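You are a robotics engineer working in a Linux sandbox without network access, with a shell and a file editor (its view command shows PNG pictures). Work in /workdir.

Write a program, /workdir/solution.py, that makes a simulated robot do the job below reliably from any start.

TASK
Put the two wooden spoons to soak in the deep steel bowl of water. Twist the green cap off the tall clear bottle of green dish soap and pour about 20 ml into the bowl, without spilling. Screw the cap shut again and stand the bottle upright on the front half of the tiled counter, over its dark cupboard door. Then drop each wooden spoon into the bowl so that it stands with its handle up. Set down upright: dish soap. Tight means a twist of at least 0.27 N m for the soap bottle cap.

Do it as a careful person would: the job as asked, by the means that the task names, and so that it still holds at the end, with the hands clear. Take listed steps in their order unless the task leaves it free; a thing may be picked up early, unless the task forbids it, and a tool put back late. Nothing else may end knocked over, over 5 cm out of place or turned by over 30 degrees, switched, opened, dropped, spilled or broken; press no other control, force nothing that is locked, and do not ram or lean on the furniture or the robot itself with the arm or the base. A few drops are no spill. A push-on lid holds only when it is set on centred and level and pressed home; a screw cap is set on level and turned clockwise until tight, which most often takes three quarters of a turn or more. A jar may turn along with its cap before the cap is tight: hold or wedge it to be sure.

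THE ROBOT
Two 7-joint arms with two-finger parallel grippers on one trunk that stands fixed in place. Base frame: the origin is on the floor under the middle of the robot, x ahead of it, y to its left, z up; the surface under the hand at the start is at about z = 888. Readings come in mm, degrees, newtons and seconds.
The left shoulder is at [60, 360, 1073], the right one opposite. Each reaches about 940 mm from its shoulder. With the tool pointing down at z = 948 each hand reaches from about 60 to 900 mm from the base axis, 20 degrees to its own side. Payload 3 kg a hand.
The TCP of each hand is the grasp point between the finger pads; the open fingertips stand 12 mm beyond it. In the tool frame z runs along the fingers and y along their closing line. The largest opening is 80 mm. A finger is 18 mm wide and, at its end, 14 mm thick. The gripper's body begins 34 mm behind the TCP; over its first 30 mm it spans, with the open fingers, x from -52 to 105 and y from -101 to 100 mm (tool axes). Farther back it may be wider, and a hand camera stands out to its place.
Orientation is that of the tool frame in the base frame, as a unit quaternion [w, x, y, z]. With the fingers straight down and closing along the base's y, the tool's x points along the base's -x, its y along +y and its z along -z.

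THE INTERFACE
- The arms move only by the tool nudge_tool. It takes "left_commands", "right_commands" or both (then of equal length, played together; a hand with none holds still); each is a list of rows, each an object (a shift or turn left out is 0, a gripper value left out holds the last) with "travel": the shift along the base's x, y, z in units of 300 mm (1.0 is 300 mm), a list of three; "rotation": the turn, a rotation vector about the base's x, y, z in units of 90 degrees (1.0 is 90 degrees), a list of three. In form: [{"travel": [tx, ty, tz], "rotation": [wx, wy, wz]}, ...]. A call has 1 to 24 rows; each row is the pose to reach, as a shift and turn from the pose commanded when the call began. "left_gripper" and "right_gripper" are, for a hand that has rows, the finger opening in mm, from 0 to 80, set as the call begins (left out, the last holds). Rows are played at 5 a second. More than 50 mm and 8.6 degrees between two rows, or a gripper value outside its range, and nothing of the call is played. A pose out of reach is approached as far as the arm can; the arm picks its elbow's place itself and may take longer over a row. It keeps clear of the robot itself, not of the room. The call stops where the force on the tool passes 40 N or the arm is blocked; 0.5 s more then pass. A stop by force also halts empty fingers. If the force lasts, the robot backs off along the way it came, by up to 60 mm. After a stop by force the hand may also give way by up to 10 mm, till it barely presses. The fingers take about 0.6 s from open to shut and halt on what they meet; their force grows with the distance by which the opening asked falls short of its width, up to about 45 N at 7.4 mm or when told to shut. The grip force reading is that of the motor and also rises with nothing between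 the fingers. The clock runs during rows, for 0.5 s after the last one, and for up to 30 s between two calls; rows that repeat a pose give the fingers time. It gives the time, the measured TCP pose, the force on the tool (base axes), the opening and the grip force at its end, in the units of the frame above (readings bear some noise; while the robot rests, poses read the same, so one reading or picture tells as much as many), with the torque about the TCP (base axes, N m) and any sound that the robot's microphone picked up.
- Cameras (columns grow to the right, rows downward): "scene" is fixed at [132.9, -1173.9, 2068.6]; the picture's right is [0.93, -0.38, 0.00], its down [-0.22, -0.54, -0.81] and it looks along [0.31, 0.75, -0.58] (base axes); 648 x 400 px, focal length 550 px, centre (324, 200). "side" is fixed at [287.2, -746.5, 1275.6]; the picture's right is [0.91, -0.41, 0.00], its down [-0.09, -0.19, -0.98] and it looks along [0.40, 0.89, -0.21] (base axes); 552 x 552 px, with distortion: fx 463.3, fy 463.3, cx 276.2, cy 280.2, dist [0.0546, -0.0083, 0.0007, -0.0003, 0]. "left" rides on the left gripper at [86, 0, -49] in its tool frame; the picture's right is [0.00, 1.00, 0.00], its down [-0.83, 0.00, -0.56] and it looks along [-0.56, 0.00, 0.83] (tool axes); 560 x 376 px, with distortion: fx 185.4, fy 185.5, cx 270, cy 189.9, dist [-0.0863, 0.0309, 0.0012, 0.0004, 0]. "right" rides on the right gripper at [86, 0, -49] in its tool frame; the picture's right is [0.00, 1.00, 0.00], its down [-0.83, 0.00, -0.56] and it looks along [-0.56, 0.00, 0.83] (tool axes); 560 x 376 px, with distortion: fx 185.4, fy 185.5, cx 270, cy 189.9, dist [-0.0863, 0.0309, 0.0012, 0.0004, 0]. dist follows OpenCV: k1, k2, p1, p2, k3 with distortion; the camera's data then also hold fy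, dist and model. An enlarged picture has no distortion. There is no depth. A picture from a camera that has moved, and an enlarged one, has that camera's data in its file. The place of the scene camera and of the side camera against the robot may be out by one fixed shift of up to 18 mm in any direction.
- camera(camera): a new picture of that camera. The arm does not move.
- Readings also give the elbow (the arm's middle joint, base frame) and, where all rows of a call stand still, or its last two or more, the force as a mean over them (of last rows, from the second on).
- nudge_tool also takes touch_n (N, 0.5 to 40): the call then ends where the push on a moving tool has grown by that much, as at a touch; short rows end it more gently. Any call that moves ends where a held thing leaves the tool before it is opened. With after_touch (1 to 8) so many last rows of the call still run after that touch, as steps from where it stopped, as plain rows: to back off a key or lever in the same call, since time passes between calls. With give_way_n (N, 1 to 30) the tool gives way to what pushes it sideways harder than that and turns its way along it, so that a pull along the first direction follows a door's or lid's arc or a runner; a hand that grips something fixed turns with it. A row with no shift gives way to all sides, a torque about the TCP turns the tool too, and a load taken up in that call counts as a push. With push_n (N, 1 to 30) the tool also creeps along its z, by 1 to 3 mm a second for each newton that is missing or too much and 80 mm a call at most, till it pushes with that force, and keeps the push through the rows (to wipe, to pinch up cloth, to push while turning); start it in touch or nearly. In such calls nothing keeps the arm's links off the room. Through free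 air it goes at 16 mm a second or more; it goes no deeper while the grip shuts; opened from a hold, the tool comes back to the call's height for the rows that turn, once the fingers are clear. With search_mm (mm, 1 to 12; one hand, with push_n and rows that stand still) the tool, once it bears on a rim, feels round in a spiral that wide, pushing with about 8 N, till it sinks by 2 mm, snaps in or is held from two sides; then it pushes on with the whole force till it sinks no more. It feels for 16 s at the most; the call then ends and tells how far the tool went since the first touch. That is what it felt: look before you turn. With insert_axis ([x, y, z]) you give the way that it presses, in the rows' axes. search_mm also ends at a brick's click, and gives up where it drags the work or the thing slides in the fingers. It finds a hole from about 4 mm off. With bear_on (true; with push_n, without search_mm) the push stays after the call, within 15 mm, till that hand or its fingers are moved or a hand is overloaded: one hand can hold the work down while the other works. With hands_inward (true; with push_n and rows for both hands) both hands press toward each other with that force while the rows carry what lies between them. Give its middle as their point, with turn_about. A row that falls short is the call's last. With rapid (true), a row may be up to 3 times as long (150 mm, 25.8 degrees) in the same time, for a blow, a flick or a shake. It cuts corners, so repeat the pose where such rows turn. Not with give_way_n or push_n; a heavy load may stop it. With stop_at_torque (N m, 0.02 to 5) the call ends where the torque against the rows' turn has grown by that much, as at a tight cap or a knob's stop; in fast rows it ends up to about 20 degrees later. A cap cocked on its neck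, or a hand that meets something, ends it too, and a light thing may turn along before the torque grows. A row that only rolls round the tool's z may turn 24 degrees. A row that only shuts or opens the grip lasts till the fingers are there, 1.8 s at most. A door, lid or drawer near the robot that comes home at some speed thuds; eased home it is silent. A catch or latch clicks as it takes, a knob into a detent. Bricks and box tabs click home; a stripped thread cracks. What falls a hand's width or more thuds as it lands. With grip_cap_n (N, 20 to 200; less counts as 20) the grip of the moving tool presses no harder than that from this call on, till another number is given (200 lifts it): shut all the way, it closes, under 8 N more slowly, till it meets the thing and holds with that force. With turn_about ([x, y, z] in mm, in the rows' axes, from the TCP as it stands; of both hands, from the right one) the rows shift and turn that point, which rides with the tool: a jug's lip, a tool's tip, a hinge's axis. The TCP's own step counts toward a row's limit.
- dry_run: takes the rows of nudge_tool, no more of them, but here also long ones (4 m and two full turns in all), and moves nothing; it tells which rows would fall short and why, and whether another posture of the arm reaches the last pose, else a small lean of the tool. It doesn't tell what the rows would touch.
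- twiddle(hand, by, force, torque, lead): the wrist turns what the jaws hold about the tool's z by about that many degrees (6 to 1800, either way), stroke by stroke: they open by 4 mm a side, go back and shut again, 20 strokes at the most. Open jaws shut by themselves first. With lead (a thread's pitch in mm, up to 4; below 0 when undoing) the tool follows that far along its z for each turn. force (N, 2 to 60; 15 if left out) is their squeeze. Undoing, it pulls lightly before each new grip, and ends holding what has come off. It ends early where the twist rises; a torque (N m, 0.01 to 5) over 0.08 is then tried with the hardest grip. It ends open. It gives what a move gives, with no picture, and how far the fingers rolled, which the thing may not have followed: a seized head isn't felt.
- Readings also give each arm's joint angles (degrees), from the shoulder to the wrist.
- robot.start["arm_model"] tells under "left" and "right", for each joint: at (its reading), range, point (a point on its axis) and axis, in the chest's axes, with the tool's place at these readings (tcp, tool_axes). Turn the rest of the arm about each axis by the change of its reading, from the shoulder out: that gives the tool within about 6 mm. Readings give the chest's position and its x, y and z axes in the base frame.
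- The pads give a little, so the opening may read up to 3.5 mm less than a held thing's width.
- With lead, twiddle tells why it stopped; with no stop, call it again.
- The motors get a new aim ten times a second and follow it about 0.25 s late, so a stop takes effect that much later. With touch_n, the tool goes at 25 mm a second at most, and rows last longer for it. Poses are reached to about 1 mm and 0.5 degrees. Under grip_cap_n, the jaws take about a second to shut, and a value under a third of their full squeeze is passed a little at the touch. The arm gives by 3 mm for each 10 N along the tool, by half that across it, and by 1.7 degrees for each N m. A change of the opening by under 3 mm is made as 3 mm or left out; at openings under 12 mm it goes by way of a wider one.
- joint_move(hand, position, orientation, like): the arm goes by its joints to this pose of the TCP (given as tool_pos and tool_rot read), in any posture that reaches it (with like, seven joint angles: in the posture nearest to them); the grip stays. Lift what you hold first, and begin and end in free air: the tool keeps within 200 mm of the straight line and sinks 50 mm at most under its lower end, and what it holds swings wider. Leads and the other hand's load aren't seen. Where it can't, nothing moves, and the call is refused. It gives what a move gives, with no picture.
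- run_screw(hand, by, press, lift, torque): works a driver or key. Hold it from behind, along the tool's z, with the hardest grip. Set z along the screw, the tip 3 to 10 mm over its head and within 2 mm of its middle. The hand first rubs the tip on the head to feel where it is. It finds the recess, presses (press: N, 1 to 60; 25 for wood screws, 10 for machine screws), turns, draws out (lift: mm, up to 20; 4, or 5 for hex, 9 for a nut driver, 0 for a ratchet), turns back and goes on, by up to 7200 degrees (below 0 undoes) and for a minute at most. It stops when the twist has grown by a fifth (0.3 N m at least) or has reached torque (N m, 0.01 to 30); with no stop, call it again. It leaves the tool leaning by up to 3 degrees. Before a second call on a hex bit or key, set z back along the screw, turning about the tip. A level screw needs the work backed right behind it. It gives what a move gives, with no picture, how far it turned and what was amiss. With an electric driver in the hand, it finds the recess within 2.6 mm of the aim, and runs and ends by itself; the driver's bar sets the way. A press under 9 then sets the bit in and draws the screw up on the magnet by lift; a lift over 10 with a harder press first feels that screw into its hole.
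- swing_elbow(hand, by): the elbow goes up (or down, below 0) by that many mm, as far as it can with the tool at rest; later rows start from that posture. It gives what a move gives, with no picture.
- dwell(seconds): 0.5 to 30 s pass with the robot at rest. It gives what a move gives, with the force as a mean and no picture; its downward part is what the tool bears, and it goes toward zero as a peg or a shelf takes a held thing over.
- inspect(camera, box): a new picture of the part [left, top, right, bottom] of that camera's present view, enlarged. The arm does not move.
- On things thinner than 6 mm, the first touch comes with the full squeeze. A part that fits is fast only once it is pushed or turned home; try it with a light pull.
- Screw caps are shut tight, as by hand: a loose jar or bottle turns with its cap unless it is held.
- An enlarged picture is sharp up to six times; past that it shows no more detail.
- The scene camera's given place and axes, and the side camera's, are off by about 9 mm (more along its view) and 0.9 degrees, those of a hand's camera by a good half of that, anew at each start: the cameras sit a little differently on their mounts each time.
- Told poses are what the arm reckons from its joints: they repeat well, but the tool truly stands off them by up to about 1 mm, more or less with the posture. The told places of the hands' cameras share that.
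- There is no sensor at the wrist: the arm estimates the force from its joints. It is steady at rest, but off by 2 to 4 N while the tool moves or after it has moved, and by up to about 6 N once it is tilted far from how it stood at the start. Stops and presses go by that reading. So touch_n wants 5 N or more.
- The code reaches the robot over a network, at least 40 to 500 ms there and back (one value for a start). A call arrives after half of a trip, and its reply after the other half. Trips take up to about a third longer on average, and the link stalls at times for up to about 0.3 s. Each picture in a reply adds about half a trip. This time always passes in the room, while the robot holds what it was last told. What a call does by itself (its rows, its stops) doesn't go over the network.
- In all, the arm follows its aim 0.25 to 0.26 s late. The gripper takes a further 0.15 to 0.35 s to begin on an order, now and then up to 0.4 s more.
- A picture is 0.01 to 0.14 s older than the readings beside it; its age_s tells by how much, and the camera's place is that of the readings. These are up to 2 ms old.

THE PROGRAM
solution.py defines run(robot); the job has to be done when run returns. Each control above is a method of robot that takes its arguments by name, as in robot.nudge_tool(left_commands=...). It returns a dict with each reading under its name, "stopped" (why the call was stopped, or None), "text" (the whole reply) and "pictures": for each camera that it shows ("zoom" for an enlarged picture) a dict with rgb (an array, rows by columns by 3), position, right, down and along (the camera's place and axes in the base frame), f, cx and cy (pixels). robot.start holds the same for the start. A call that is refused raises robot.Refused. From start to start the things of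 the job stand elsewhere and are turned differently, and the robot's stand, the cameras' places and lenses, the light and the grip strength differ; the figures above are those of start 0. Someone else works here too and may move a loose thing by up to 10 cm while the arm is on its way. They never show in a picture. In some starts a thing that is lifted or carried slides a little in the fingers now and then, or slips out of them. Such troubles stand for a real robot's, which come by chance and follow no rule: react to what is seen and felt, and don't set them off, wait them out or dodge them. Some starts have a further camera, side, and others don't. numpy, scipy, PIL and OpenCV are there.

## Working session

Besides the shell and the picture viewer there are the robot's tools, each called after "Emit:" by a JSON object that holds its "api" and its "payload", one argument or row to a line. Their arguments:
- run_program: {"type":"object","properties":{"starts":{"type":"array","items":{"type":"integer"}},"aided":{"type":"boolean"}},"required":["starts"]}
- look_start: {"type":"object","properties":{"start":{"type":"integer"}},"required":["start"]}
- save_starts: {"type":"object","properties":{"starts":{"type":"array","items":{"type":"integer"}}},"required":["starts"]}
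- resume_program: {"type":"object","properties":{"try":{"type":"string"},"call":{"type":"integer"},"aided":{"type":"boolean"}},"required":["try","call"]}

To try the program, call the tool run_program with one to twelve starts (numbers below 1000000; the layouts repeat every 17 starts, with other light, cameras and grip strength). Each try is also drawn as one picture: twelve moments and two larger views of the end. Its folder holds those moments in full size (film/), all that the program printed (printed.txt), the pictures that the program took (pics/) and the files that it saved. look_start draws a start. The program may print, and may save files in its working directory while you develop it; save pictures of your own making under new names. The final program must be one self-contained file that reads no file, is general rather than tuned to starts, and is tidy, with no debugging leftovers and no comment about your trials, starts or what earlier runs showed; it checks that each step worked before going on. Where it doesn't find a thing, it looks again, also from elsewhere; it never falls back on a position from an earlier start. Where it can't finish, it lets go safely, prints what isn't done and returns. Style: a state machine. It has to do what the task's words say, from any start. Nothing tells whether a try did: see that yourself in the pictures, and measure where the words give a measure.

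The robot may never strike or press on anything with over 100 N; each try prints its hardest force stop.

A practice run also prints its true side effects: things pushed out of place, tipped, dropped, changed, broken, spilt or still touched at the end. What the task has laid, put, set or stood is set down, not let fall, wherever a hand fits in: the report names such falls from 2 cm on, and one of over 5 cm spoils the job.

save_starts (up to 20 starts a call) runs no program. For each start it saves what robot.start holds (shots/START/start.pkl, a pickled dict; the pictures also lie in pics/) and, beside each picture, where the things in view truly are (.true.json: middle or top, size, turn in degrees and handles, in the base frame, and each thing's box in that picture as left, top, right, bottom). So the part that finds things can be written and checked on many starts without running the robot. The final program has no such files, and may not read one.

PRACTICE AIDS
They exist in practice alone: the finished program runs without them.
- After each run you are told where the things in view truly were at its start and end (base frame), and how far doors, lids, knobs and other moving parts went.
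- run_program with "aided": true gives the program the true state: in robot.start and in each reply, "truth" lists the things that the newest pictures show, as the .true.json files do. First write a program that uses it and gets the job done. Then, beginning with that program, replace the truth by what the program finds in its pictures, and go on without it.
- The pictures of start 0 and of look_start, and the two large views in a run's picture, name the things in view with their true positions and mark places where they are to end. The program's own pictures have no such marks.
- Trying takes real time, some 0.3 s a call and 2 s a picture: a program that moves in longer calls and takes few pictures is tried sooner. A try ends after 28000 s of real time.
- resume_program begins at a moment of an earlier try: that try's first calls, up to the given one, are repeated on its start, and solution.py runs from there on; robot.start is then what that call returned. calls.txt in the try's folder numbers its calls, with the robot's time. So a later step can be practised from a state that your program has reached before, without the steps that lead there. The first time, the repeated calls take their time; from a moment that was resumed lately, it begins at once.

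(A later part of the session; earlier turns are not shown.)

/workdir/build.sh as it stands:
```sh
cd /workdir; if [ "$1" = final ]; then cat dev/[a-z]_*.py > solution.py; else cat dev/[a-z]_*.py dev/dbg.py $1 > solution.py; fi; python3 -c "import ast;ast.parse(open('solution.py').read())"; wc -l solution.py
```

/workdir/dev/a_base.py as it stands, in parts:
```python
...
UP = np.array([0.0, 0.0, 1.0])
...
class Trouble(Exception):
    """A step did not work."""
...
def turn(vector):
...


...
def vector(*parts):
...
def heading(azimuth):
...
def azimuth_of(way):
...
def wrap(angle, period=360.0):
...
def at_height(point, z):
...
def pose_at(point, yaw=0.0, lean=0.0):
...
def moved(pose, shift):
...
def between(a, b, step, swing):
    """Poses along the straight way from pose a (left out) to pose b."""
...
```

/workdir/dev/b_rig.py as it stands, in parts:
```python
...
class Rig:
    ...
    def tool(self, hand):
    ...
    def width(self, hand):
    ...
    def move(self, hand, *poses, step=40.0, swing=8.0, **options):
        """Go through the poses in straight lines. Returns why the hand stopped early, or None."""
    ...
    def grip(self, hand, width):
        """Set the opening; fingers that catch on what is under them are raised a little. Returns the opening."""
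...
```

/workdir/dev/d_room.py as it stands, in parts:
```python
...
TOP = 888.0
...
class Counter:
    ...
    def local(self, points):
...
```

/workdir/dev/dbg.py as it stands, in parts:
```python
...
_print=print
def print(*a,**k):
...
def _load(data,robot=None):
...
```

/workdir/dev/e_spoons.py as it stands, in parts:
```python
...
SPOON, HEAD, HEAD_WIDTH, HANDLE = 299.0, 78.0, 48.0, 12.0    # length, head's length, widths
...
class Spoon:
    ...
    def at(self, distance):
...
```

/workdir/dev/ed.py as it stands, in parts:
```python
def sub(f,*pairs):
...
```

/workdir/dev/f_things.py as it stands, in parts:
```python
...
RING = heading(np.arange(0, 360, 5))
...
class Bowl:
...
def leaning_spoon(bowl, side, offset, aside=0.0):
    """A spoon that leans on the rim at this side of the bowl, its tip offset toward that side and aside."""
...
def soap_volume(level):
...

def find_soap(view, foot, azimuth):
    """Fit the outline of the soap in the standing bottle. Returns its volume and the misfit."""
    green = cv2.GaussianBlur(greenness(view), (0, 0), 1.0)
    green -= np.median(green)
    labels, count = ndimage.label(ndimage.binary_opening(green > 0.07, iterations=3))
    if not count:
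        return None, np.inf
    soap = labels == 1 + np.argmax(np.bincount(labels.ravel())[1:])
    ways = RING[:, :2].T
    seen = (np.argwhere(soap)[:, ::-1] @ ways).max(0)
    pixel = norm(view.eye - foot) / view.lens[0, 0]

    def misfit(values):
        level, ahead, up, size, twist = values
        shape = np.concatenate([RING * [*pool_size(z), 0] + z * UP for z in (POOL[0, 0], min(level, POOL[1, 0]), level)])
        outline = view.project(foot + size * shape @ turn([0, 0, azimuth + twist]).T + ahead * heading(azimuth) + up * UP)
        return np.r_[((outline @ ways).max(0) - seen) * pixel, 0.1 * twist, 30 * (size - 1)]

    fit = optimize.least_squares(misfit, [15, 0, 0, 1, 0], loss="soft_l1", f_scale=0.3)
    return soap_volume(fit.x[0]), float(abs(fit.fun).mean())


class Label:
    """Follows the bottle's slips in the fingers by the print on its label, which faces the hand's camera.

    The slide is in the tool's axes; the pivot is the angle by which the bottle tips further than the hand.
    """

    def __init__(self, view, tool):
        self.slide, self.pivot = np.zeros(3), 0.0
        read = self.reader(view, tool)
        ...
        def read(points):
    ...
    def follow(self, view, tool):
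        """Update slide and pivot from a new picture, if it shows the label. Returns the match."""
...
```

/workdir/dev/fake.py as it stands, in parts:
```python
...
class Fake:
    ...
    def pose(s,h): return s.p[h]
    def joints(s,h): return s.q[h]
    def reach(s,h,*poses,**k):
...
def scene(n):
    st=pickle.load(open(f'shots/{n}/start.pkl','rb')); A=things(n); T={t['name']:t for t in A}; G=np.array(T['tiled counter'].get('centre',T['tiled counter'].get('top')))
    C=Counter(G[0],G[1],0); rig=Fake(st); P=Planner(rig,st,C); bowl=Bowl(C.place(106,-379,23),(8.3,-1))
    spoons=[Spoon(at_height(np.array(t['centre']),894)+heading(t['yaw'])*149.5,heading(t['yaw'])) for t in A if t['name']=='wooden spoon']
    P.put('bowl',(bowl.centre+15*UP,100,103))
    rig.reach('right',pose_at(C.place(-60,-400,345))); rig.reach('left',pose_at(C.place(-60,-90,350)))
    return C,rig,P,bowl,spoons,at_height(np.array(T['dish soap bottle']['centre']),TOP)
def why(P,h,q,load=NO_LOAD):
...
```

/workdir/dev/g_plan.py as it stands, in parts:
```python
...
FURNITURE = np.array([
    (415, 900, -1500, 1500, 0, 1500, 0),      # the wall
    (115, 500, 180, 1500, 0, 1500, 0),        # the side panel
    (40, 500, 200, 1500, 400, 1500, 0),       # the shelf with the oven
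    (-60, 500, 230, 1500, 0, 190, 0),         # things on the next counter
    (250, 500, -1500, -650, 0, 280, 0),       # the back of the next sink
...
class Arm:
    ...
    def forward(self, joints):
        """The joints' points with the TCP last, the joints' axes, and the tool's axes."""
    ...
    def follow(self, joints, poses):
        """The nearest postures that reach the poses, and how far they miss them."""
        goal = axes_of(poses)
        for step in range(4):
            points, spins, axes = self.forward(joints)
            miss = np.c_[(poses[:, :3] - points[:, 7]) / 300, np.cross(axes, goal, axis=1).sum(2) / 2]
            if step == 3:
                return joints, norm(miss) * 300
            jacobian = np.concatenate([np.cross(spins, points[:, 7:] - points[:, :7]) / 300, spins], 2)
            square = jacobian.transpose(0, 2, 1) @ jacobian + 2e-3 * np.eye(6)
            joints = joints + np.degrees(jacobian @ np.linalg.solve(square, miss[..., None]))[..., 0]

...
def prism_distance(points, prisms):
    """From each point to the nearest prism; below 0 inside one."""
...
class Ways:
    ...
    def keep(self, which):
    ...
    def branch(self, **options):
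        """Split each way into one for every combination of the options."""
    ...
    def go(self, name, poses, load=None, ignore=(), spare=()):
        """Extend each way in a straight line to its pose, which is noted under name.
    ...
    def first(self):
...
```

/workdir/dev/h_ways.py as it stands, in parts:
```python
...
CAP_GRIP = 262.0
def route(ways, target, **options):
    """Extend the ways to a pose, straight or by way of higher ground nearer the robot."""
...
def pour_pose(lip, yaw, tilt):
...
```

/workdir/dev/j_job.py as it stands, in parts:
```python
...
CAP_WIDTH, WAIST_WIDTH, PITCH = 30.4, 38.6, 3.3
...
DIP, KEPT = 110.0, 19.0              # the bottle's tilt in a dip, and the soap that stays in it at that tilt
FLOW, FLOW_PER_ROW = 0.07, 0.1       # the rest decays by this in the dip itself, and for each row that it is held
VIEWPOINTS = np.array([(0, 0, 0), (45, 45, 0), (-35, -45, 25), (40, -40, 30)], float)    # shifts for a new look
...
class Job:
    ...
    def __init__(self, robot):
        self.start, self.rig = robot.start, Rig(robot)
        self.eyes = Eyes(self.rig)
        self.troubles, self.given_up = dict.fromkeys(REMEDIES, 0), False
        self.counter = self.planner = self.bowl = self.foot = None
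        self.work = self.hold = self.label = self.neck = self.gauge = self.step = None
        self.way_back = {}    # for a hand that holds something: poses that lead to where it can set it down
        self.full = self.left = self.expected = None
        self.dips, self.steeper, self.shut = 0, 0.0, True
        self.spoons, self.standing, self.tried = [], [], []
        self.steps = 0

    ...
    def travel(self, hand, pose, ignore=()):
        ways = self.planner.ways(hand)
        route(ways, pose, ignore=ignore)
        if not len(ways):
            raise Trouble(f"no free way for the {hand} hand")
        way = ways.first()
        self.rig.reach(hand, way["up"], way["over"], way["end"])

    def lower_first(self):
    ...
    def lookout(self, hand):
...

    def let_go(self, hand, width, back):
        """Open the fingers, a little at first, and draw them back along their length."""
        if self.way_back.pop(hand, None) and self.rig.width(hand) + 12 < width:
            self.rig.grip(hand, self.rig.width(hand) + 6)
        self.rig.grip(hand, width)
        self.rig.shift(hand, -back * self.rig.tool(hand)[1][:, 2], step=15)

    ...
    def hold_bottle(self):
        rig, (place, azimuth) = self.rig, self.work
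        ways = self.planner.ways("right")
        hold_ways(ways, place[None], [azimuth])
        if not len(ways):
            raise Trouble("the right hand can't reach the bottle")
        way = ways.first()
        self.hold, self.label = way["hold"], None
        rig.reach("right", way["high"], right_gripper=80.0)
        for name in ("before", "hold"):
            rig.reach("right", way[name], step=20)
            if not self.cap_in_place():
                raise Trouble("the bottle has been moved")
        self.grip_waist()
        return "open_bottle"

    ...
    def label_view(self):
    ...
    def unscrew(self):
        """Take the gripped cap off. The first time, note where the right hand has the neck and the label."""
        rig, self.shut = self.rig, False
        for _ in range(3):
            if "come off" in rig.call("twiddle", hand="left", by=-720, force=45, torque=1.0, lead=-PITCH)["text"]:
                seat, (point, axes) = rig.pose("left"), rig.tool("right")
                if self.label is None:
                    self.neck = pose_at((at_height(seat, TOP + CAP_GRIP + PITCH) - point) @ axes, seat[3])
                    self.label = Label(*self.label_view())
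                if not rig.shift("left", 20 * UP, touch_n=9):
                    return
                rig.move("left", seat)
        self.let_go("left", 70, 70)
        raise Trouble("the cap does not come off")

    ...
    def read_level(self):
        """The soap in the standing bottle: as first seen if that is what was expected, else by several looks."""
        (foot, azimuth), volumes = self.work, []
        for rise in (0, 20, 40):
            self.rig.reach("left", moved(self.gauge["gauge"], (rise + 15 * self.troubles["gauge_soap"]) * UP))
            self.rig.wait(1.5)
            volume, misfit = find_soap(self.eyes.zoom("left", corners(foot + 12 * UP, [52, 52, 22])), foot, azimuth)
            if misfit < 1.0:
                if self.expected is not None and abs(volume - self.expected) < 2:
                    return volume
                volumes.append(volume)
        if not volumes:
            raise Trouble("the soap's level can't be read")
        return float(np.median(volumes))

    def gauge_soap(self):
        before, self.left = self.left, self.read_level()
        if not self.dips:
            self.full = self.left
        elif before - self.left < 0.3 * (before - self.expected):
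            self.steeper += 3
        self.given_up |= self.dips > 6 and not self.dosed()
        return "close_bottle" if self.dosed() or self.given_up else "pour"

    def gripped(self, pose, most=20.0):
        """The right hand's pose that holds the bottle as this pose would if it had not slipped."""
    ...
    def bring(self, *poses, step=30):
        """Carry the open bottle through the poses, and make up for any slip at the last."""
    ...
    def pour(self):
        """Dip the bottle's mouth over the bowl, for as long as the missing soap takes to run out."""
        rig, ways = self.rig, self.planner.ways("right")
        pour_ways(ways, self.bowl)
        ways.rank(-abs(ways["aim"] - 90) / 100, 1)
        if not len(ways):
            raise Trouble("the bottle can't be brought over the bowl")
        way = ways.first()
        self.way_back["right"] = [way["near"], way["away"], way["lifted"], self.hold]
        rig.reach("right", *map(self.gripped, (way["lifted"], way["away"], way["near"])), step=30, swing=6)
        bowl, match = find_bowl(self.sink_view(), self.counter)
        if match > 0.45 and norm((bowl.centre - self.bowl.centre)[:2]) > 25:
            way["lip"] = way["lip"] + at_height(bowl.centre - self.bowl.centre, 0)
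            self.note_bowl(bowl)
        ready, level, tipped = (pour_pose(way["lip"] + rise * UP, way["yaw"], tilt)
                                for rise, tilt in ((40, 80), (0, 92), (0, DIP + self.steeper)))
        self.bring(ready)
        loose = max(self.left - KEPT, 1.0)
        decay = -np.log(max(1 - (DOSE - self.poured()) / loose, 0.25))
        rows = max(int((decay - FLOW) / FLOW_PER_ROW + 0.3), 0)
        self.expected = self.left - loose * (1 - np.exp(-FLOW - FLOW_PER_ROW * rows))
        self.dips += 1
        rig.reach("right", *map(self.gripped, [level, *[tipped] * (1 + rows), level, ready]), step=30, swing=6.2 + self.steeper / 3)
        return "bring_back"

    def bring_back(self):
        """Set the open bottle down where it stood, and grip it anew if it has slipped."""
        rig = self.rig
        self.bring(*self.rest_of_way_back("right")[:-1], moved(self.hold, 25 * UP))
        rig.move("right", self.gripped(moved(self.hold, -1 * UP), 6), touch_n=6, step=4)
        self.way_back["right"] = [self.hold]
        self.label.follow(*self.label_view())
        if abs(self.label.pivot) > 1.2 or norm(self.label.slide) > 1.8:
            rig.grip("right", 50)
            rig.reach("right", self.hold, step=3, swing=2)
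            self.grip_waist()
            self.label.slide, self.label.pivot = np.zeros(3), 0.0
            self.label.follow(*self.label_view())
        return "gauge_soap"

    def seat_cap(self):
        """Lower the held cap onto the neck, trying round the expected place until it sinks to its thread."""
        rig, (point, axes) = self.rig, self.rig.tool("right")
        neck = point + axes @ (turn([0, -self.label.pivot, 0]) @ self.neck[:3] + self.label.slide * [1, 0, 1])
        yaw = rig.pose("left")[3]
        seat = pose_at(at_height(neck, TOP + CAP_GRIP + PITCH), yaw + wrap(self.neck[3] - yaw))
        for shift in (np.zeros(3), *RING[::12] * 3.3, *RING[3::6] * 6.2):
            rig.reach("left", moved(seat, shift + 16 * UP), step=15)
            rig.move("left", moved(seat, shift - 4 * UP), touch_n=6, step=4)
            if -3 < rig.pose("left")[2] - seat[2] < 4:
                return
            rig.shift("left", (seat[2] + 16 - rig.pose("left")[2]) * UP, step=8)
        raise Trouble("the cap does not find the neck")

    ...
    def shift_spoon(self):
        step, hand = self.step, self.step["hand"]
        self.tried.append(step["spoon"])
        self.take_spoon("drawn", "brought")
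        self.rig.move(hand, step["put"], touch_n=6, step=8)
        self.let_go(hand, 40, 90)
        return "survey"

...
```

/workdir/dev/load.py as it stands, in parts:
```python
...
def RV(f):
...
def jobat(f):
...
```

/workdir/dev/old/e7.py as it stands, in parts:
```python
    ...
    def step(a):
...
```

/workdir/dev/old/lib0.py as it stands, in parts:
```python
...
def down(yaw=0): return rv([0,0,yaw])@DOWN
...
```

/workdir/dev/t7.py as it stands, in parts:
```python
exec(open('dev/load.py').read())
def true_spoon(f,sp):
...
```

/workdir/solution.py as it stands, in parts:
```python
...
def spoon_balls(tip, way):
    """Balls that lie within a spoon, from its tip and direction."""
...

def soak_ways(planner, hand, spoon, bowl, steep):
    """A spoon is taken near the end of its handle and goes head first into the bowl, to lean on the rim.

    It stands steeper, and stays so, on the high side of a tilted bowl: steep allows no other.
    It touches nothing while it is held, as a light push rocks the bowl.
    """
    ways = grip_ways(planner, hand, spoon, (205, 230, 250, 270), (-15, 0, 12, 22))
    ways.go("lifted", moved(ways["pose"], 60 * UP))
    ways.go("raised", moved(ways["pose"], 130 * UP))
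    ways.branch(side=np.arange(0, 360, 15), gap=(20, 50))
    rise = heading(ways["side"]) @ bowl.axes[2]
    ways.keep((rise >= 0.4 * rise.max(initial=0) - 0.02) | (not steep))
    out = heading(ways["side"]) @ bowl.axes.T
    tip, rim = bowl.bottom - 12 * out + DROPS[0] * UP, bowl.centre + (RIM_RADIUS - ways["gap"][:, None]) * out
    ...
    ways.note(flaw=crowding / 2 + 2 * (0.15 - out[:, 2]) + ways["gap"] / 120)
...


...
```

```bash
cd /workdir && cat > /tmp/a.py <<'E'
exec(open('dev/load.py').read())
import inspect
src=open('dev/f_things.py').read(); src=src[src.index('def find_soap'):src.index('class Label')].replace("return soap_volume(fit.x[0]), float(abs(fit.fun).mean())","return soap_volume(fit.x[0]), fit.x")
exec(src)
for d in sorted(glob.glob('runs/030_start*'))+sorted(glob.glob('runs/025_start*')):
    out=[]
    for f in sorted(glob.glob(d+'/v*read_level.pkl')):
        v=RV(f); j=jobat(f); foot,az=j.work
        vol,x=find_soap(v,foot,az)
        T=[t for t in v.now['truth'] if t['name']=='dish soap bottle'][0]
        out.append('%.0f a%.1f u%.1f tw%.0f (t%.1f,%.1f y%.0f)'%(vol,x[1],x[2],x[4],(T['centre']-foot)@heading(az),(T['centre']-foot)@heading(az+90),T['yaw']-az))
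    print(d[5:],' | '.join(out))
E
python3 /tmp/a.py; grep -c 'touch_n.: 6.*TOUCH\|stopped in row' runs/030_start*/log.txt
```

```text
030_start10 60 a-0.0 u-1.4 tw-2 (t0.2,0.7 y-0) | 60 a0.2 u-0.7 tw-2 (t0.2,0.7 y-0) | 61 a0.1 u-0.4 tw-2 (t0.2,0.7 y-0) | 39 a0.9 u-1.1 tw-1 (t0.3,-0.3 y-0)
030_start11 59 a0.5 u-1.3 tw-1 (t-0.1,0.2 y0) | 59 a0.9 u-1.4 tw-1 (t0.9,0.4 y0) | 59 a0.7 u-1.2 tw-1 (t-0.1,0.2 y0) | 31 a0.4 u-1.7 tw-1 (t-0.2,1.2 y0) | 31 a0.5 u-1.4 tw-1 (t-0.1,0.2 y0) | 31 a0.5 u-1.4 tw-1 (t-0.1,0.2 y0)
030_start12 60 a2.7 u1.7 tw-1 (t0.0,-0.3 y-1) | 60 a2.8 u2.6 tw-1 (t-1.0,-0.5 y-1) | 61 a2.9 u3.2 tw-1 (t0.0,-0.3 y-1) | 39 a2.1 u1.6 tw-1 (t-0.8,-1.5 y-1)
030_start15 59 a-0.8 u-2.6 tw0 (t-1.8,0.9 y-1) | 59 a-0.9 u-2.7 tw-0 (t-1.8,0.9 y-1) | 59 a-1.2 u-2.6 tw0 (t-1.8,0.9 y-1) | 35 a-5.7 u-2.8 tw10 (t-6.9,0.8 y8) | 34 a-6.1 u-2.1 tw10 (t-6.9,0.8 y8) | 34 a-5.7 u-2.3 tw10 (t-6.9,0.8 y8)
030_start16 60 a1.3 u-1.5 tw-0 (t1.3,0.5 y1) | 61 a1.6 u-1.2 tw-1 (t1.3,0.5 y1) | 61 a1.9 u-0.6 tw0 (t1.3,0.5 y1) | 40 a1.6 u-2.2 tw-0 (t1.3,0.5 y-0)
030_start5 59 a-0.4 u-1.2 tw-0 (t-0.4,2.1 y0) | 60 a-0.6 u-1.2 tw-0 (t-0.4,2.1 y0) | 61 a-0.8 u-1.1 tw0 (t-0.4,2.1 y0) | 40 a0.2 u-1.2 tw1 (t-0.1,1.2 y0)
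030_start6 59 a-0.5 u-2.5 tw1 (t0.6,0.5 y1) | 59 a-0.6 u-2.2 tw1 (t0.6,0.5 y1) | 60 a-0.6 u-2.4 tw1 (t0.6,0.5 y1) | 38 a-0.6 u-2.6 tw1 (t1.8,-0.3 y1)
030_start7 60 a-0.7 u-0.7 tw0 (t0.1,0.6 y-1) | 60 a-0.7 u-0.6 tw0 (t1.1,0.7 y-1) | 60 a-1.1 u-0.4 tw-0 (t0.1,0.6 y-1) | 39 a-0.7 u0.4 tw0 (t0.2,-0.4 y-1)
025_start0 60 a-0.0 u-2.0 tw-1 (t-1.3,-0.4 y0) | 60 a0.1 u-1.5 tw-1 (t-1.3,-0.4 y0) | 60 a0.8 u-1.2 tw-1 (t-1.3,-0.4 y0) | 41 a-0.6 u-1.8 tw-1 (t-2.3,-0.5 y0)
025_start3 60 a-0.3 u-0.6 tw-0 (t0.7,0.5 y0) | 60 a-0.2 u0.0 tw-0 (t0.7,0.5 y0) | 60 a0.1 u0.4 tw-0 (t0.7,0.5 y0) | 42 a0.1 u-0.0 tw-0 (t-0.3,0.4 y0)
025_start4 60 a1.2 u-2.2 tw-1 (t0.0,-0.5 y-1) | 60 a1.1 u-1.7 tw-1 (t0.0,-0.5 y-1) | 60 a0.9 u-1.6 tw-1 (t0.0,-0.5 y-1) | 39 a1.5 u-2.5 tw0 (t1.0,-0.2 y-1)
025_start6 59 a-0.9 u-3.0 tw0 (t0.7,-0.0 y0) | 60 a-1.4 u-3.1 tw0 (t0.7,-0.0 y0) | 60 a-1.0 u-2.7 tw0 (t0.7,-0.0 y0) | 44 a0.2 u-2.4 tw0 (t1.8,-0.9 y-1) | 42 a-0.3 u-2.4 tw0 (t1.8,-0.9 y0)
runs/030_start10/log.txt:0
runs/030_start11/log.txt:6
runs/030_start12/log.txt:1
runs/030_start15/log.txt:17
runs/030_start16/log.txt:1
runs/030_start5/log.txt:0
runs/030_start6/log.txt:2
runs/030_start7/log.txt:3
```

```bash
cd /workdir && cat > /tmp/a.py <<'E'
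exec(open('dev/fake.py').read())
name,j=_load(open('runs/030_start11/state_186.pkl','rb').read())
P=j.planner; h='left'; q=j.rig.joints(h); p=j.rig.pose(h); A=P.arms[h]
print(q,p,why(P,h,q),A.range[3])
T=j.lookout(h); T[3]+=360
for tgt in (T,moved(p,200*UP)):
    qq=q[None]
    for x in between(p,tgt,35,12)[:5]:
        qq,m=A.follow(qq,x[None]); print(x,qq[0],m,why(P,h,qq[0]))
E
python3 /tmp/a.py
```

```text
[ 49.4  72.8 -18.   25.9 -17.5 111.8 -53.1] [637.5 -39.2 935.5 269.9 -45. ] ([(43, 'top', 0, 18), (49, 'basin', 0, 16), (56, 'bowl', 0, 16)], 'slack -4') [  6. 174.]
[644.5 -29.2 965.7 278.1 -40.9] [ 48.3  65.8 -19.   33.  -11.8 111.2 -47.8] [8.1] ([(73, 'top', 0, 18), (80, 'basin', 0, 19), (89, 'bowl', 0, 16)], 'slack 3')
[651.5 -19.1 996.  286.3 -36.8] [ 42.1  75.1 -19.3   9.6  -5.7 123.8 -44.1] [21.1] ([(100, 'top', 0, 18), (104, 'basin', 0, 19), (110, 'standing spoons', 11, 17)], 'slack -20')
[ 658.4   -9.1 1026.2  294.5  -32.7] [ 43.1  59.7 -18.2  33.2  -2.6 115.5 -36.6] [21.4] ([(115, 'standing spoons', 11, 17), (127, 'standing spoons', 10, 16), (128, 'basin', 0, 19)], 'slack 3')
[ 665.4    1.  1056.4  302.7  -28.6] [ 40.9  56.4 -18.1  33.6   1.2 114.5 -29.8] [20.4] ([(132, 'standing spoons', 11, 16), (149, 'standing spoons', 10, 16), (157, 'basin', 0, 19)], 'slack 4')
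[ 672.4   11.  1086.6  310.9  -24.5] [ 39.   51.5 -17.2  37.7   4.1 112.8 -23. ] [23.2] ([(159, 'standing spoons', 11, 16), (166, 'bottle', 0, 16), (177, 'bottle', 1, 20)], 'slack 8')
[637.5 -39.2 968.8 269.9 -45. ] [ 50.   70.  -19.3  26.5 -17.3 113.4 -54.7] [2.2] ([(76, 'top', 0, 18), (81, 'bowl', 0, 16), (82, 'basin', 0, 16)], 'slack -3')
[ 637.5  -39.2 1002.2  269.9  -45. ] [ 50.7  68.1 -22.   25.7 -16.  115.4 -56.7] [5.6] ([(109, 'top', 0, 18), (110, 'bowl', 0, 16), (113, 'basin', 0, 19)], 'slack -4')
[ 637.5  -39.2 1035.5  269.9  -45. ] [ 53.8  61.1 -25.1  35.3 -14.3 113.4 -57.6] [14.] ([(135, 'standing spoons', 11, 16), (138, 'top', 0, 19), (139, 'bowl', 0, 16)], 'slack 5')
[ 637.5  -39.2 1068.8  269.9  -45. ] [ 47.6  75.1 -27.7   3.9 -12.1 128.4 -63.8] [32.6] ([(156, 'standing spoons', 11, 16), (163, 'top', 0, 19), (164, 'standing spoons', 10, 16)], 'slack -26')
[ 637.5  -39.2 1102.2  269.9  -45. ] [ 53.   62.2 -30.3  25.  -11.5 121.8 -63.5] [29.1] ([(166, 'standing spoons', 11, 16), (178, 'standing spoons', 10, 16), (192, 'standing spoons', 9, 16)], 'slack -5')
```

```bash
cd /workdir && cat > /tmp/a.py <<'E'
exec(open('dev/fake.py').read())
C,rig,P,bowl,spoons,B=scene(5)
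for side in range(-75,91,15):
    s=leaning_spoon(bowl,side,-45); pts=s.at(np.linspace(150,SPOON,12)); print(side,prism_distance(C.local(pts),FURNITURE).min().round(), C.local(pts[-1]), azimuth_of(-s.way).round())
E
python3 /tmp/a.py; grep -h 'plan_spoons state=soak' runs/029*/log.txt runs/030*/log.txt | grep -o 'side=[0-9]*' | sort | uniq -c
```

```text
-75 80.0 [ 146.2 -541.8   73. ] -78.0
-60 67.0 [ 184.6 -526.1   76. ] -65.0
-45 51.0 [ 217.6 -501.1   80.2] -51.0
-30 19.0 [ 242.8 -468.5   85.4] -37.0
-15 -14.0 [ 258.7 -430.4   91.2] -23.0
0 -16.0 [ 264.1 -389.6   97.3] -9.0
15 -11.0 [ 258.6 -348.8  103.1] 6.0
30 1.0 [ 242.6 -310.8  108.4] 22.0
45 22.0 [ 217.3 -278.1  112.7] 38.0
60 48.0 [ 184.2 -253.   115.8] 56.0
75 62.0 [ 145.8 -237.2  117.4] 73.0
90 76.0 [ 104.5 -231.7  117.5] 91.0
      3 side=0
      9 side=105
      1 side=15
      1 side=270
      3 side=345
      6 side=45
     14 side=60
      4 side=75
      3 side=90
```

```bash
cd /workdir && cat > /tmp/e.py <<'E'
exec(open('dev/ed.py').read())
sub('dev/i_ways.py','def soak_ways(planner, hand, spoon, bowl, steep):','def soak_ways(planner, hand, spoon, bowl, choosy):',
 "    It stands steeper, and stays so, on the high side of a tilted bowl: steep allows no other.\n","    It stands steeper, and stays so, on the high side of a tilted bowl, and should not lean toward the taps:\n    choosy allows no other side.",
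 "choosy allows no other side.    It touches","choosy allows no other side. It touches",
 """    rise = heading(ways["side"]) @ bowl.axes[2]
    ways.keep((rise >= 0.4 * rise.max(initial=0) - 0.02) | (not steep))
""","""    if choosy:
        rise, leaning = heading(ways["side"]) @ bowl.axes[2], leaning_spoon(bowl, ways["side"], -45)
        room = prism_distance(planner.counter.local(spoon_balls(leaning.tip, leaning.way)[..., :3]), FURNITURE)
        ways.keep((rise >= 0.4 * rise.max(initial=0) - 0.02) & (room.min(1) > 18))
""")
sub('dev/f_things.py','''Returns its volume and the misfit."""''','''\n\n    Returns its volume, how far it lies from foot toward azimuth, and the misfit.\n    """''',
 'standing bottle. \n','standing bottle.\n',
 'return None, np.inf','return None, None, np.inf',
 'return soap_volume(fit.x[0]), float(abs(fit.fun).mean())','return soap_volume(fit.x[0]), fit.x[1], float(abs(fit.fun).mean())')
f='dev/j_job.py'
sub(f,'FLOW, FLOW_PER_ROW = 0.07, 0.1  ','FLOW, FLOW_PER_ROW = 0.07, 0.11 ',
'self.work = self.hold = self.label = self.neck = self.gauge = self.step = None','self.work = self.hold = self.label = self.seat = self.ahead = self.gauge = self.step = None',
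'''        ways = self.planner.ways(hand)
        route(ways, pose, ignore=ignore)
        if not len(ways):
            raise Trouble(f"no free way for the {hand} hand")
        way = ways.first()
        self.rig.reach(hand, way["up"], way["over"], way["end"])
''','''        """Go to a pose by a free way. A hand that is hemmed in takes a step up and aside first."""
        for aside, rise in (((0,), (0,)), ((-70, 0, 70), (30, 70))):
            ways = self.planner.ways(hand)
            ways.branch(x=aside, y=aside, z=rise)
            ways.go("aside", moved(ways["pose"], vector(ways["x"], ways["y"], ways["z"])), ignore=ignore)
            route(ways, pose, ignore=ignore)
            if len(ways):
                way = ways.first()
                return self.rig.reach(hand, way["aside"], way["up"], way["over"], way["end"])
        raise Trouble(f"no free way for the {hand} hand")
''',
'''    def let_go(self, hand, width, back):
        """Open the fingers, a little at first, and draw them back along their length."""
        if self.way_back.pop(hand, None) and self.rig.width(hand) + 12 < width:
            self.rig.grip(hand, self.rig.width(hand) + 6)
        self.rig.grip(hand, width)
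''','''    def release(self, hand, width):
        """Open the fingers, a little at first if they hold something."""
        if self.way_back.pop(hand, None) and self.rig.width(hand) + 12 < width:
            self.rig.grip(hand, self.rig.width(hand) + 6)
        self.rig.grip(hand, width)

    def let_go(self, hand, width, back):
        """Open the fingers and draw them back along their length."""
        self.release(hand, width)
''',
'''        self.let_go(hand, 40, 90)
''','''        self.release(hand, 40)
        self.rig.reach(hand, step["clear"], step=15)
''',
'''self.hold, self.label = way["hold"], None''','''self.hold, self.seat, self.ahead = way["hold"], None, None''',
'''The first time, note where the right hand has the neck and the label."""''','''The first time, note where it sat and how the right hand has the label."""''',
'''                seat, (point, axes) = rig.pose("left"), rig.tool("right")
                if self.label is None:
                    self.neck = pose_at((at_height(seat, TOP + CAP_GRIP + PITCH) - point) @ axes, seat[3])
                    self.label''','''                seat = rig.pose("left")
                if self.seat is None:
                    self.seat = pose_at(at_height(seat, TOP + CAP_GRIP + PITCH), seat[3])
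                    self.label''',
'''        """The soap in the standing bottle: as first seen if that is what was expected, else by several looks."""
        (foot, azimuth), volumes = self.work, []''','''        """The soap in the standing bottle, and how far ahead it stands: by several looks unless the first is as expected."""
        (foot, azimuth), readings = self.work, []''',
'''            volume, misfit = find_soap''','''            volume, ahead, misfit = find_soap''',
'''                    return volume
                volumes.append(volume)
        if not volumes:''','''                    return volume, ahead
                readings.append((volume, ahead))
        if not readings:''',
'''return float(np.median(volumes))''','''return np.median(readings, 0)''',
'''        before, self.left = self.left, self.read_level()
''','''        before, (self.left, ahead) = self.left, self.read_level()
        if self.ahead is not None:    # the neck has moved with the soap
            self.seat = moved(self.seat, (ahead - self.ahead) * heading(self.work[1]))
        self.ahead = ahead
''',
'''        ready, level, tipped = (pour_pose(way["lip"] + rise * UP, way["yaw"], tilt)
                                for rise, tilt in ((40, 80), (0, 92), (0, DIP + self.steeper)))
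        self.bring(ready)
''','''        ready, level = pour_pose(way["lip"] + 40 * UP, way["yaw"], 80), pour_pose(way["lip"], way["yaw"], 92)
        self.bring(ready)
        play = np.clip(-self.label.pivot, 0, 2)    # a bottle that has rocked back may rock forward again
        tipped = pour_pose(way["lip"], way["yaw"], DIP + self.steeper - play)
''',
'''        rig.move("right", self.gripped(moved(self.hold, -1 * UP), 6), touch_n=6, step=4)
''','''        down = self.gripped(self.hold, 6)
        down[2] = min(down[2], self.hold[2]) - 1.5
        rig.move("right", down, touch_n=6, step=3)
''',
'''            self.label.slide, self.label.pivot = np.zeros(3), 0.0
            self.label.follow(*self.label_view())
''','''            self.label = Label(*self.label_view())
''',
'''        rig, (point, axes) = self.rig, self.rig.tool("right")
        neck = point + axes @ (turn([0, -self.label.pivot, 0]) @ self.neck[:3] + self.label.slide * [1, 0, 1])
        yaw = rig.pose("left")[3]
        seat = pose_at(at_height(neck, TOP + CAP_GRIP + PITCH), yaw + wrap(self.neck[3] - yaw))
        for shift in (np.zeros(3), *RING[::12] * 3.3, *RING[3::6] * 6.2):''','''        rig, yaw = self.rig, self.rig.pose("left")[3]
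        seat = pose_at(self.seat[:3], yaw + wrap(self.seat[3] - yaw))
        for shift in (np.zeros(3), *RING[::12] * 3.3, *RING[3::6] * 6.2, *RING[::4] * 9.3):''')
E
cat dev/ed.py; python3 /tmp/e.py && sh build.sh && python3 dev/t5.py && cat > /tmp/a.py <<'E'
exec(open('dev/fake.py').read())
name,j=_load(open('runs/030_start11/state_186.pkl','rb').read())
j.rig.reach=lambda h,*p,**k: _print(np.array(p))
j.travel('left',j.lookout('left'))
E
python3 /tmp/a.py
```

```text
def sub(f,*pairs):
    f='dev/'+f; s=open(f).read()
    for a,b in zip(pairs[::2],pairs[1::2]):
        assert s.count(a)==1,(f,a,s.count(a)); s=s.replace(a,b)
    open(f,'w').write(s)
def cut(f,start,end,new):
    f='dev/'+f; s=open(f).read(); a=s.index(start); b=s.index(end,a) if end else len(s); open(f,'w').write(s[:a]+new+s[b:])
-75 80.0 [ 146.2 -541.8   73. ] -78.0
-60 67.0 [ 184.6 -526.1   76. ] -65.0
-45 51.0 [ 217.6 -501.1   80.2] -51.0
-30 19.0 [ 242.8 -468.5   85.4] -37.0
-15 -14.0 [ 258.7 -430.4   91.2] -23.0
0 -16.0 [ 264.1 -389.6   97.3] -9.0
15 -11.0 [ 258.6 -348.8  103.1] 6.0
30 1.0 [ 242.6 -310.8  108.4] 22.0
45 22.0 [ 217.3 -278.1  112.7] 38.0
60 48.0 [ 184.2 -253.   115.8] 56.0
75 62.0 [ 145.8 -237.2  117.4] 73.0
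90 76.0 [ 104.5 -231.7  117.5] 91.0Traceback (most recent call last):
  File "/tmp/e.py", line 2, in <module>
    sub('dev/i_ways.py','def soak_ways(planner, hand, spoon, bowl, steep):','def soak_ways(planner, hand, spoon, bowl, choosy):',
    ~~~^^^^^^^^^^^^^^^^^^^^^^^^^^^^^^^^^^^^^^^^^^^^^^^^^^^^^^^^^^^^^^^^^^^^^^^^^^^^^^^^^^^^^^^^^^^^^^^^^^^^^^^^^^^^^^^^^^^^^^^^^^
     "    It stands steeper, and stays so, on the high side of a tilted bowl: steep allows no other.\n","    It stands steeper, and stays so, on the high side of a tilted bowl, and should not lean toward the taps:\n    choosy allows no other side.",
     ^^^^^^^^^^^^^^^^^^^^^^^^^^^^^^^^^^^^^^^^^^^^^^^^^^^^^^^^^^^^^^^^^^^^^^^^^^^^^^^^^^^^^^^^^^^^^^^^^^^^^^^^^^^^^^^^^^^^^^^^^^^^^^^^^^^^^^^^^^^^^^^^^^^^^^^^^^^^^^^^^^^^^^^^^^^^^^^^^^^^^^^^^^^^^^^^^^^^^^^^^^^^^^^^^^^^^^^^^^^^^^^^^^^^^^^^^^^^^^^^^^^^
    ...<6 lines>...
            ways.keep((rise >= 0.4 * rise.max(initial=0) - 0.02) & (room.min(1) > 18))
            ^^^^^^^^^^^^^^^^^^^^^^^^^^^^^^^^^^^^^^^^^^^^^^^^^^^^^^^^^^^^^^^^^^^^^^^^^^
    """)
    ^^^^
  File "<string>", line 2, in sub
FileNotFoundError: [Errno 2] No such file or directory: 'dev/dev/i_ways.py'
```

```bash
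cd /workdir && sed -i "s#'dev/\([a-z]_\)#'\1#g" /tmp/e.py && python3 /tmp/e.py && sh build.sh && cat > /tmp/a.py <<'E'
exec(open('dev/fake.py').read())
name,j=_load(open('runs/030_start11/state_186.pkl','rb').read())
j.rig.reach=lambda h,*p,**k: _print(np.array(p))
j.travel('left',j.lookout('left'))
E
python3 /tmp/a.py; (python3 dev/t5.py 0 1 2 3 4 5 6 7 > /tmp/t5a & python3 dev/t5.py 8 9 10 11 12 13 14 15 16 > /tmp/t5b; wait); cat /tmp/t5a /tmp/t5b | tr -s ' '
```

```text
1779 solution.py
L0 G[630. 200.] foot[30. 50.]
 soak_ r [-116. -168.] -91 m1.00 d270 f-1 r12 s75 g20
 shift l [237. -87.] -3 m0.56 d230 f-1 r0 lift55 draw0
 soak_ r [ 20. -115.] 30 m0.78 d250 f-1 r0 s45 g20 9s
L1 G[630. 250.] foot[10. 70.]
 soak_ r [ -86. -395.] 74 m0.68 d250 f1 r0 s60 g20
 shift l [ 159. -114.] -171 m0.57 d135 f-1 r0 lift55 draw120
 soak_ r [ -95. -330.] 90 m1.00 d270 f-1 r22 s90 g20 17s
L2 G[680. 150.] foot[-10. 90.]
 soak_ r [-116. -364.] -90 m1.00 d270 f-1 r12 s75 g20
 shift l [227. -94.] 175 m0.69 d100 f1 r-30 lift55 draw120
 soak_ r [ -95. -160.] -90 m0.76 d230 f-1 r0 s45 g20 11s
L3 G[680. 250.] foot[-30. 50.]
 soak_ r [ -84. -485.] 103 m0.97 d270 f-1 r12 s60 g20
 shift l [ 146. -128.] 1 m0.90 d180 f-1 r15 lift55 draw240
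 soak_ r [ -95. -160.] 90 m0.52 d205 f1 r0 s45 g20 19s
L4 G[730. 250.] foot[-70. 70.]
 shift l [ -63. -239.] -87 m1.00 d230 f1 r0 lift55 draw0
 soak_ r [ -95. -330.] -90 m1.00 d270 f-1 r12 s60 g50
 shift l [ 189. -128.] -5 m0.70 d180 f-1 r30 lift55 draw0
 soak_ r [ -95. -240.] 90 m0.70 d205 f1 r12 s45 g50 20s
L5 G[680. 200.] foot[-30. 70.]
 shift l [ -79. -261.] 70 m1.00 d100 f-1 r0 lift55 draw0
 soak_ r [ -95. -330.] 90 m0.90 d270 f-1 r12 s75 g20
 shift l [ 231. -136.] -12 m1.00 d270 f-1 r15 lift55 draw0
 soak_ r [ -40. -115.] 60 m0.52 d205 f1 r0 s45 g20 14s
L6 G[430. 150.] foot[70. 50.]
 soak_ r [ -65. -356.] -79 m0.84 d250 f1 r12 s90 g20
 nudge r [ 353. -195.] -77 m0.22 d205 f1 r22
 soak_ r [ 309. -218.] -48 m0.64 d205 f1 r0 s60 g20 13s
L7 G[630. 150.] foot[30. 50.]
 soak_ r [ -97. -325.] 70 m0.80 d250 f1 r0 s75 g20
 shift r [ 193. -150.] 178 m0.26 d100 f1 r-45 lift55 draw240
 soak_ r [ -95. -330.] 90 m1.00 d270 f-1 r22 s105 g20 9s
L8 G[680. 150.] foot[-10. 90.]
 soak_ r [-124. -314.] 91 m1.00 d250 f-1 r22 s60 g20
 shift r [135. -87.] -114 m0.32 d100 f-1 r-15 lift55 draw0
 soak_ r [ -95. -330.] -90 m1.00 d250 f-1 r0 s90 g20 8s
L9 G[680. 200.] foot[-10. 90.]
 shift l [ 244. -138.] -177 m0.97 d100 f1 r-45 lift55 draw120
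 soak_ r [-132. -285.] -89 m1.00 d270 f-1 r12 s75 g20
 shift r [ 20. -70.] -180 m0.97 d100 f1 r-45 lift55 draw240
 soak_ r [ -95. -330.] 90 m0.80 d270 f-1 r12 s45 g20 21s
L10 G[630. 250.] foot[10. 70.]
 soak_ r [ -91. -217.] 71 m0.58 d230 f1 r12 s75 g20
 shift r [ 192. -119.] -176 m0.45 d100 f1 r-45 lift55 draw240
 soak_ r [ -95. -330.] 90 m0.71 d270 f-1 r12 s105 g20 17s
L11 G[730. 200.] foot[-50. 90.]
 soak_ r [-131. -260.] 97 m0.76 d270 f-1 r12 s60 g50
 shift l [ 178. -127.] 179 m1.00 d100 f1 r-30 lift55 draw0
 soak_ r [ -95. -160.] -90 m0.77 d230 f-1 r0 s75 g20 10s
L12 G[680. 250.] foot[-10. 70.]
 shift l [-129. -202.] 84 m1.00 d100 f-1 r0 lift55 draw0
 soak_ r [ -95. -330.] 90 m0.70 d270 f-1 r12 s75 g20
 shift l [ 230. -140.] -17 m0.47 d230 f-1 r15 lift55 draw120
 soak_ r [ -95. -330.] 90 m0.70 d270 f-1 r12 s45 g20 19s
L13 G[630. 200.] foot[30. 50.]
 shift l [-103. -350.] 108 m1.00 d135 f-1 r0 lift55 draw0
 soak_ r [ -95. -160.] 90 m0.59 d230 f1 r12 s60 g50
 shift l [148. -74.] -129 m0.53 d100 f-1 r0 lift55 draw240
 soak_ r [ -95. -240.] 90 m0.55 d205 f-1 r22 s105 g20 18s
L14 G[730. 150.] foot[-70. 90.]
 soak_ r [ -97. -419.] -73 m0.89 d270 f1 r-15 s60 g20
 shift r [ 182. -111.] 14 m0.91 d270 f1 r15 lift55 draw0
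 soak_ r [ -95. -330.] 90 m0.90 d270 f-1 r12 s75 g50 10s
L15 G[680. 250.] foot[-10. 70.]
 soak_ r [-108. -269.] 94 m0.41 d250 f-1 r12 s45 g20
 shift l [125. -41.] 85 m0.26 d180 f-1 r0 lift55 draw120
 soak_ r [ -95. -160.] 90 m0.52 d205 f1 r0 s45 g20 12s
L16 G[630. 200.] foot[-30. 90.]
 soak_ r [ -83. -233.] -111 m0.97 d270 f-1 r12 s60 g20
 shift l [ 87. -19.] 97 m0.72 d270 f-1 r0 lift55 draw0
 soak_ r [ -95. -330.] 90 m0.90 d270 f-1 r12 s105 g20 12sTraceback (most recent call last):
  File "/tmp/a.py", line 4, in <module>
    j.travel('left',j.lookout('left'))
    ~~~~~~~~^^^^^^^^^^^^^^^^^^^^^^^^^^
  File "dev/j_job.py", line 82, in travel
    raise Trouble(f"no free way for the {hand} hand")
Trouble: no free way for the left hand
```

```bash
cd /workdir && cat > /tmp/a.py <<'E'
exec(open('dev/fake.py').read())
name,j=_load(open('runs/030_start11/state_186.pkl','rb').read())
P=j.planner; h='left'; q=j.rig.joints(h); p=j.rig.pose(h); A=P.arms[h]
for sh in ([-70,70,30],[-70,0,30],[0,70,30],[-70,70,70]):
    qq=q[None]
    for x in between(p,moved(p,np.array(sh)),35,12)[:5]:
        qq,m=A.follow(qq,x[None]); print(x,qq[0],m,why(P,h,qq[0]))
E
python3 /tmp/a.py
```

```text
[614.2 -15.9 945.5 269.9 -45. ] [ 44.2  91.2 -15.  -10.4 -22.5 128.1 -59.3] [4.7] ([(53, 'top', 0, 19), (66, 'basin', 0, 16), (93, 'bowl', 0, 16)], 'slack -40')
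[590.8   7.5 955.5 269.9 -45. ] [ 42.6  96.7 -16.2 -22.2 -23.6 133.9 -62.2] [0.] ([(63, 'top', 0, 18), (85, 'basin', 0, 16), (123, 'bowl', 0, 16)], 'slack -52')
[567.5  30.8 965.5 269.9 -45. ] [ 40.9 101.6 -17.5 -33.3 -24.8 139.4 -65.2] [0.] ([(73, 'top', 0, 19), (107, 'basin', 0, 16), (156, 'bowl', 0, 17)], 'slack -63')
[614.2 -39.2 945.5 269.9 -45. ] [ 47.1  84.1 -15.7   2.7 -20.1 123.3 -55.7] [0.1] ([(53, 'top', 0, 19), (65, 'basin', 0, 16), (78, 'bowl', 0, 16)], 'slack -27')
[590.8 -39.2 955.5 269.9 -45. ] [ 47.2  88.3 -16.   -6.9 -20.4 129.  -56.7] [0.] ([(63, 'top', 0, 18), (85, 'basin', 0, 16), (101, 'bowl', 0, 16)], 'slack -37')
[567.5 -39.2 965.5 269.9 -45. ] [ 47.6  91.2 -16.4 -14.  -20.7 133.7 -57.3] [0.] ([(73, 'top', 0, 19), (107, 'basin', 0, 16), (124, 'bowl', 0, 16)], 'slack -44')
[637.5 -15.9 945.5 269.9 -45. ] [ 44.6  84.4 -16.3   2.5 -20.7 121.8 -58. ] [0.1] ([(53, 'top', 0, 19), (59, 'basin', 0, 16), (74, 'bowl', 0, 16)], 'slack -27')
[637.5   7.5 955.5 269.9 -45. ] [ 42.   88.9 -17.1  -7.2 -21.6 125.8 -61.4] [0.] ([(63, 'top', 0, 18), (69, 'basin', 0, 16), (93, 'bowl', 0, 16)], 'slack -37')
[637.5  30.8 965.5 269.9 -45. ] [ 39.6  92.  -17.9 -14.5 -22.4 128.7 -64.5] [0.] ([(73, 'top', 0, 18), (79, 'basin', 0, 16), (113, 'bowl', 0, 16)], 'slack -45')
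[620.  -21.7 953.  269.9 -45. ] [ 45.   87.1 -15.6  -3.9 -21.6 125.8 -58.4] [1.8] ([(60, 'top', 0, 19), (71, 'basin', 0, 16), (88, 'bowl', 0, 16)], 'slack -34')
[602.5  -4.2 970.5 269.9 -45. ] [ 43.6  91.5 -16.6 -14.8 -22.5 131.8 -61.5] [0.] ([(78, 'top', 0, 18), (93, 'basin', 0, 16), (117, 'bowl', 0, 16)], 'slack -45')
[585.   13.3 988.  269.9 -45. ] [ 42.3  94.7 -17.7 -23.9 -23.5 136.9 -64.5] [0.] ([(95, 'top', 0, 18), (116, 'basin', 0, 16), (147, 'bowl', 0, 16)], 'slack -54')
[ 567.5   30.8 1005.5  269.9  -45. ] [ 41.   97.  -19.  -31.4 -24.5 141.5 -67.4] [0.] ([(113, 'top', 0, 19), (140, 'basin', 0, 16), (177, 'bowl', 0, 16)], 'slack -61')
```

```bash
cd /workdir && cat > /tmp/e.py <<'E'
exec(open('dev/ed.py').read())
sub('g_plan.py','''        for step in range(4):
            points, spins, axes = self.forward(joints)
''','''        joints = np.c_[joints[:, :3], np.maximum(joints[:, 3], 33), joints[:, 4:]]    # a stretched elbow bends the usual way
        for step in range(4):
            points, spins, axes = self.forward(joints)
''')
E
python3 /tmp/e.py; cat > /tmp/a.py <<'E'
exec(open('dev/fake.py').read())
name,j=_load(open('runs/030_start11/state_186.pkl','rb').read())
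j.rig.reach=lambda h,*p,**k: _print(np.array(p))
j.travel('left',j.lookout('left'))
E
python3 /tmp/a.py; sh resume.sh runs/030_start11/state_186.pkl; cat resume.sh
```

```text
1785 solution.py
# sh resume.sh runs/DIR/state_NNN.pkl [extra.py]: builds a solution that goes on from a saved job state
cd /workdir; python3 - $1 $2 <<'P'
import sys,base64,zlib
d=base64.b64encode(zlib.compress(open(sys.argv[1],'rb').read())).decode()
open('/tmp/res.py','w').write(f'''
import base64,zlib
_D=zlib.decompress(base64.b64decode("{d}"))
def run(robot):
    state,job=_load(_D,robot); job.work_through(state)
'''+(open(sys.argv[2]).read() if len(sys.argv)>2 else ''))
P
sh build.sh /tmp/res.pyTraceback (most recent call last):
  File "/tmp/a.py", line 4, in <module>
    j.travel('left',j.lookout('left'))
    ~~~~~~~~^^^^^^^^^^^^^^^^^^^^^^^^^^
  File "dev/j_job.py", line 82, in travel
    raise Trouble(f"no free way for the {hand} hand")
Trouble: no free way for the left hand
```

```bash
cd /workdir && cat > /tmp/a.py <<'E'
exec(open('dev/fake.py').read())
name,j=_load(open('runs/030_start11/state_186.pkl','rb').read())
P=j.planner; h='left'; q=j.rig.joints(h); p=j.rig.pose(h); A=P.arms[h]
for sh in ([-70,70,30],[-70,70,70]):
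    qq=q[None]
    for x in between(p,moved(p,np.array(sh)),35,12)[:5]:
        qq,m=A.follow(qq,x[None]); print(x,qq[0],m,why(P,h,qq[0]))
w=P.ways(h); w.branch(x=(-70,0,70),y=(-70,0,70),z=(30,70)); w.go('aside',moved(w['pose'],vector(w['x'],w['y'],w['z']))); print(len(w),w['merit'])
route(w,j.lookout(h)); print(len(w))
E
python3 /tmp/a.py
```

```text
[614.2 -15.9 945.5 269.9 -45. ] [ 53.8  52.6 -17.   61.  -19.9  98.  -47.9] [0.4] ([(53, 'top', 0, 18), (65, 'basin', 0, 16), (89, 'bowl', 0, 16)], 'slack 31')
[590.8   7.5 955.5 269.9 -45. ] [ 55.7  43.7 -17.5  75.1 -21.2  93.3 -45.8] [0.] ([(63, 'top', 0, 18), (85, 'basin', 0, 16), (123, 'bowl', 0, 16)], 'slack 45')
[567.5  30.8 965.5 269.9 -45. ] [ 57.2  36.2 -17.9  86.1 -22.6  90.1 -44.1] [0.] ([(73, 'top', 0, 19), (107, 'basin', 0, 16), (156, 'bowl', 0, 17)], 'slack 56')
[620.  -21.7 953.  269.9 -45. ] [ 53.3  55.  -17.2  55.8 -19.5 100.6 -49.1] [0.2] ([(60, 'top', 0, 18), (70, 'basin', 0, 16), (87, 'bowl', 0, 16)], 'slack 26')
[602.5  -4.2 970.5 269.9 -45. ] [ 55.1  46.8 -17.6  67.7 -20.7  97.2 -47.8] [0.] ([(78, 'top', 0, 18), (93, 'basin', 0, 16), (117, 'bowl', 0, 16)], 'slack 38')
[585.   13.3 988.  269.9 -45. ] [ 56.5  40.  -18.   76.7 -21.9  95.2 -46.8] [0.] ([(95, 'top', 0, 18), (116, 'basin', 0, 16), (147, 'bowl', 0, 16)], 'slack 47')
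[ 567.5   30.8 1005.5  269.9  -45. ] [ 57.7  33.8 -18.5  84.2 -23.1  94.  -45.9] [0.] ([(113, 'top', 0, 19), (140, 'basin', 0, 16), (177, 'bowl', 0, 16)], 'slack 54')
7 [1. 1. 1. 1. 0. 1. 1.]
0
```

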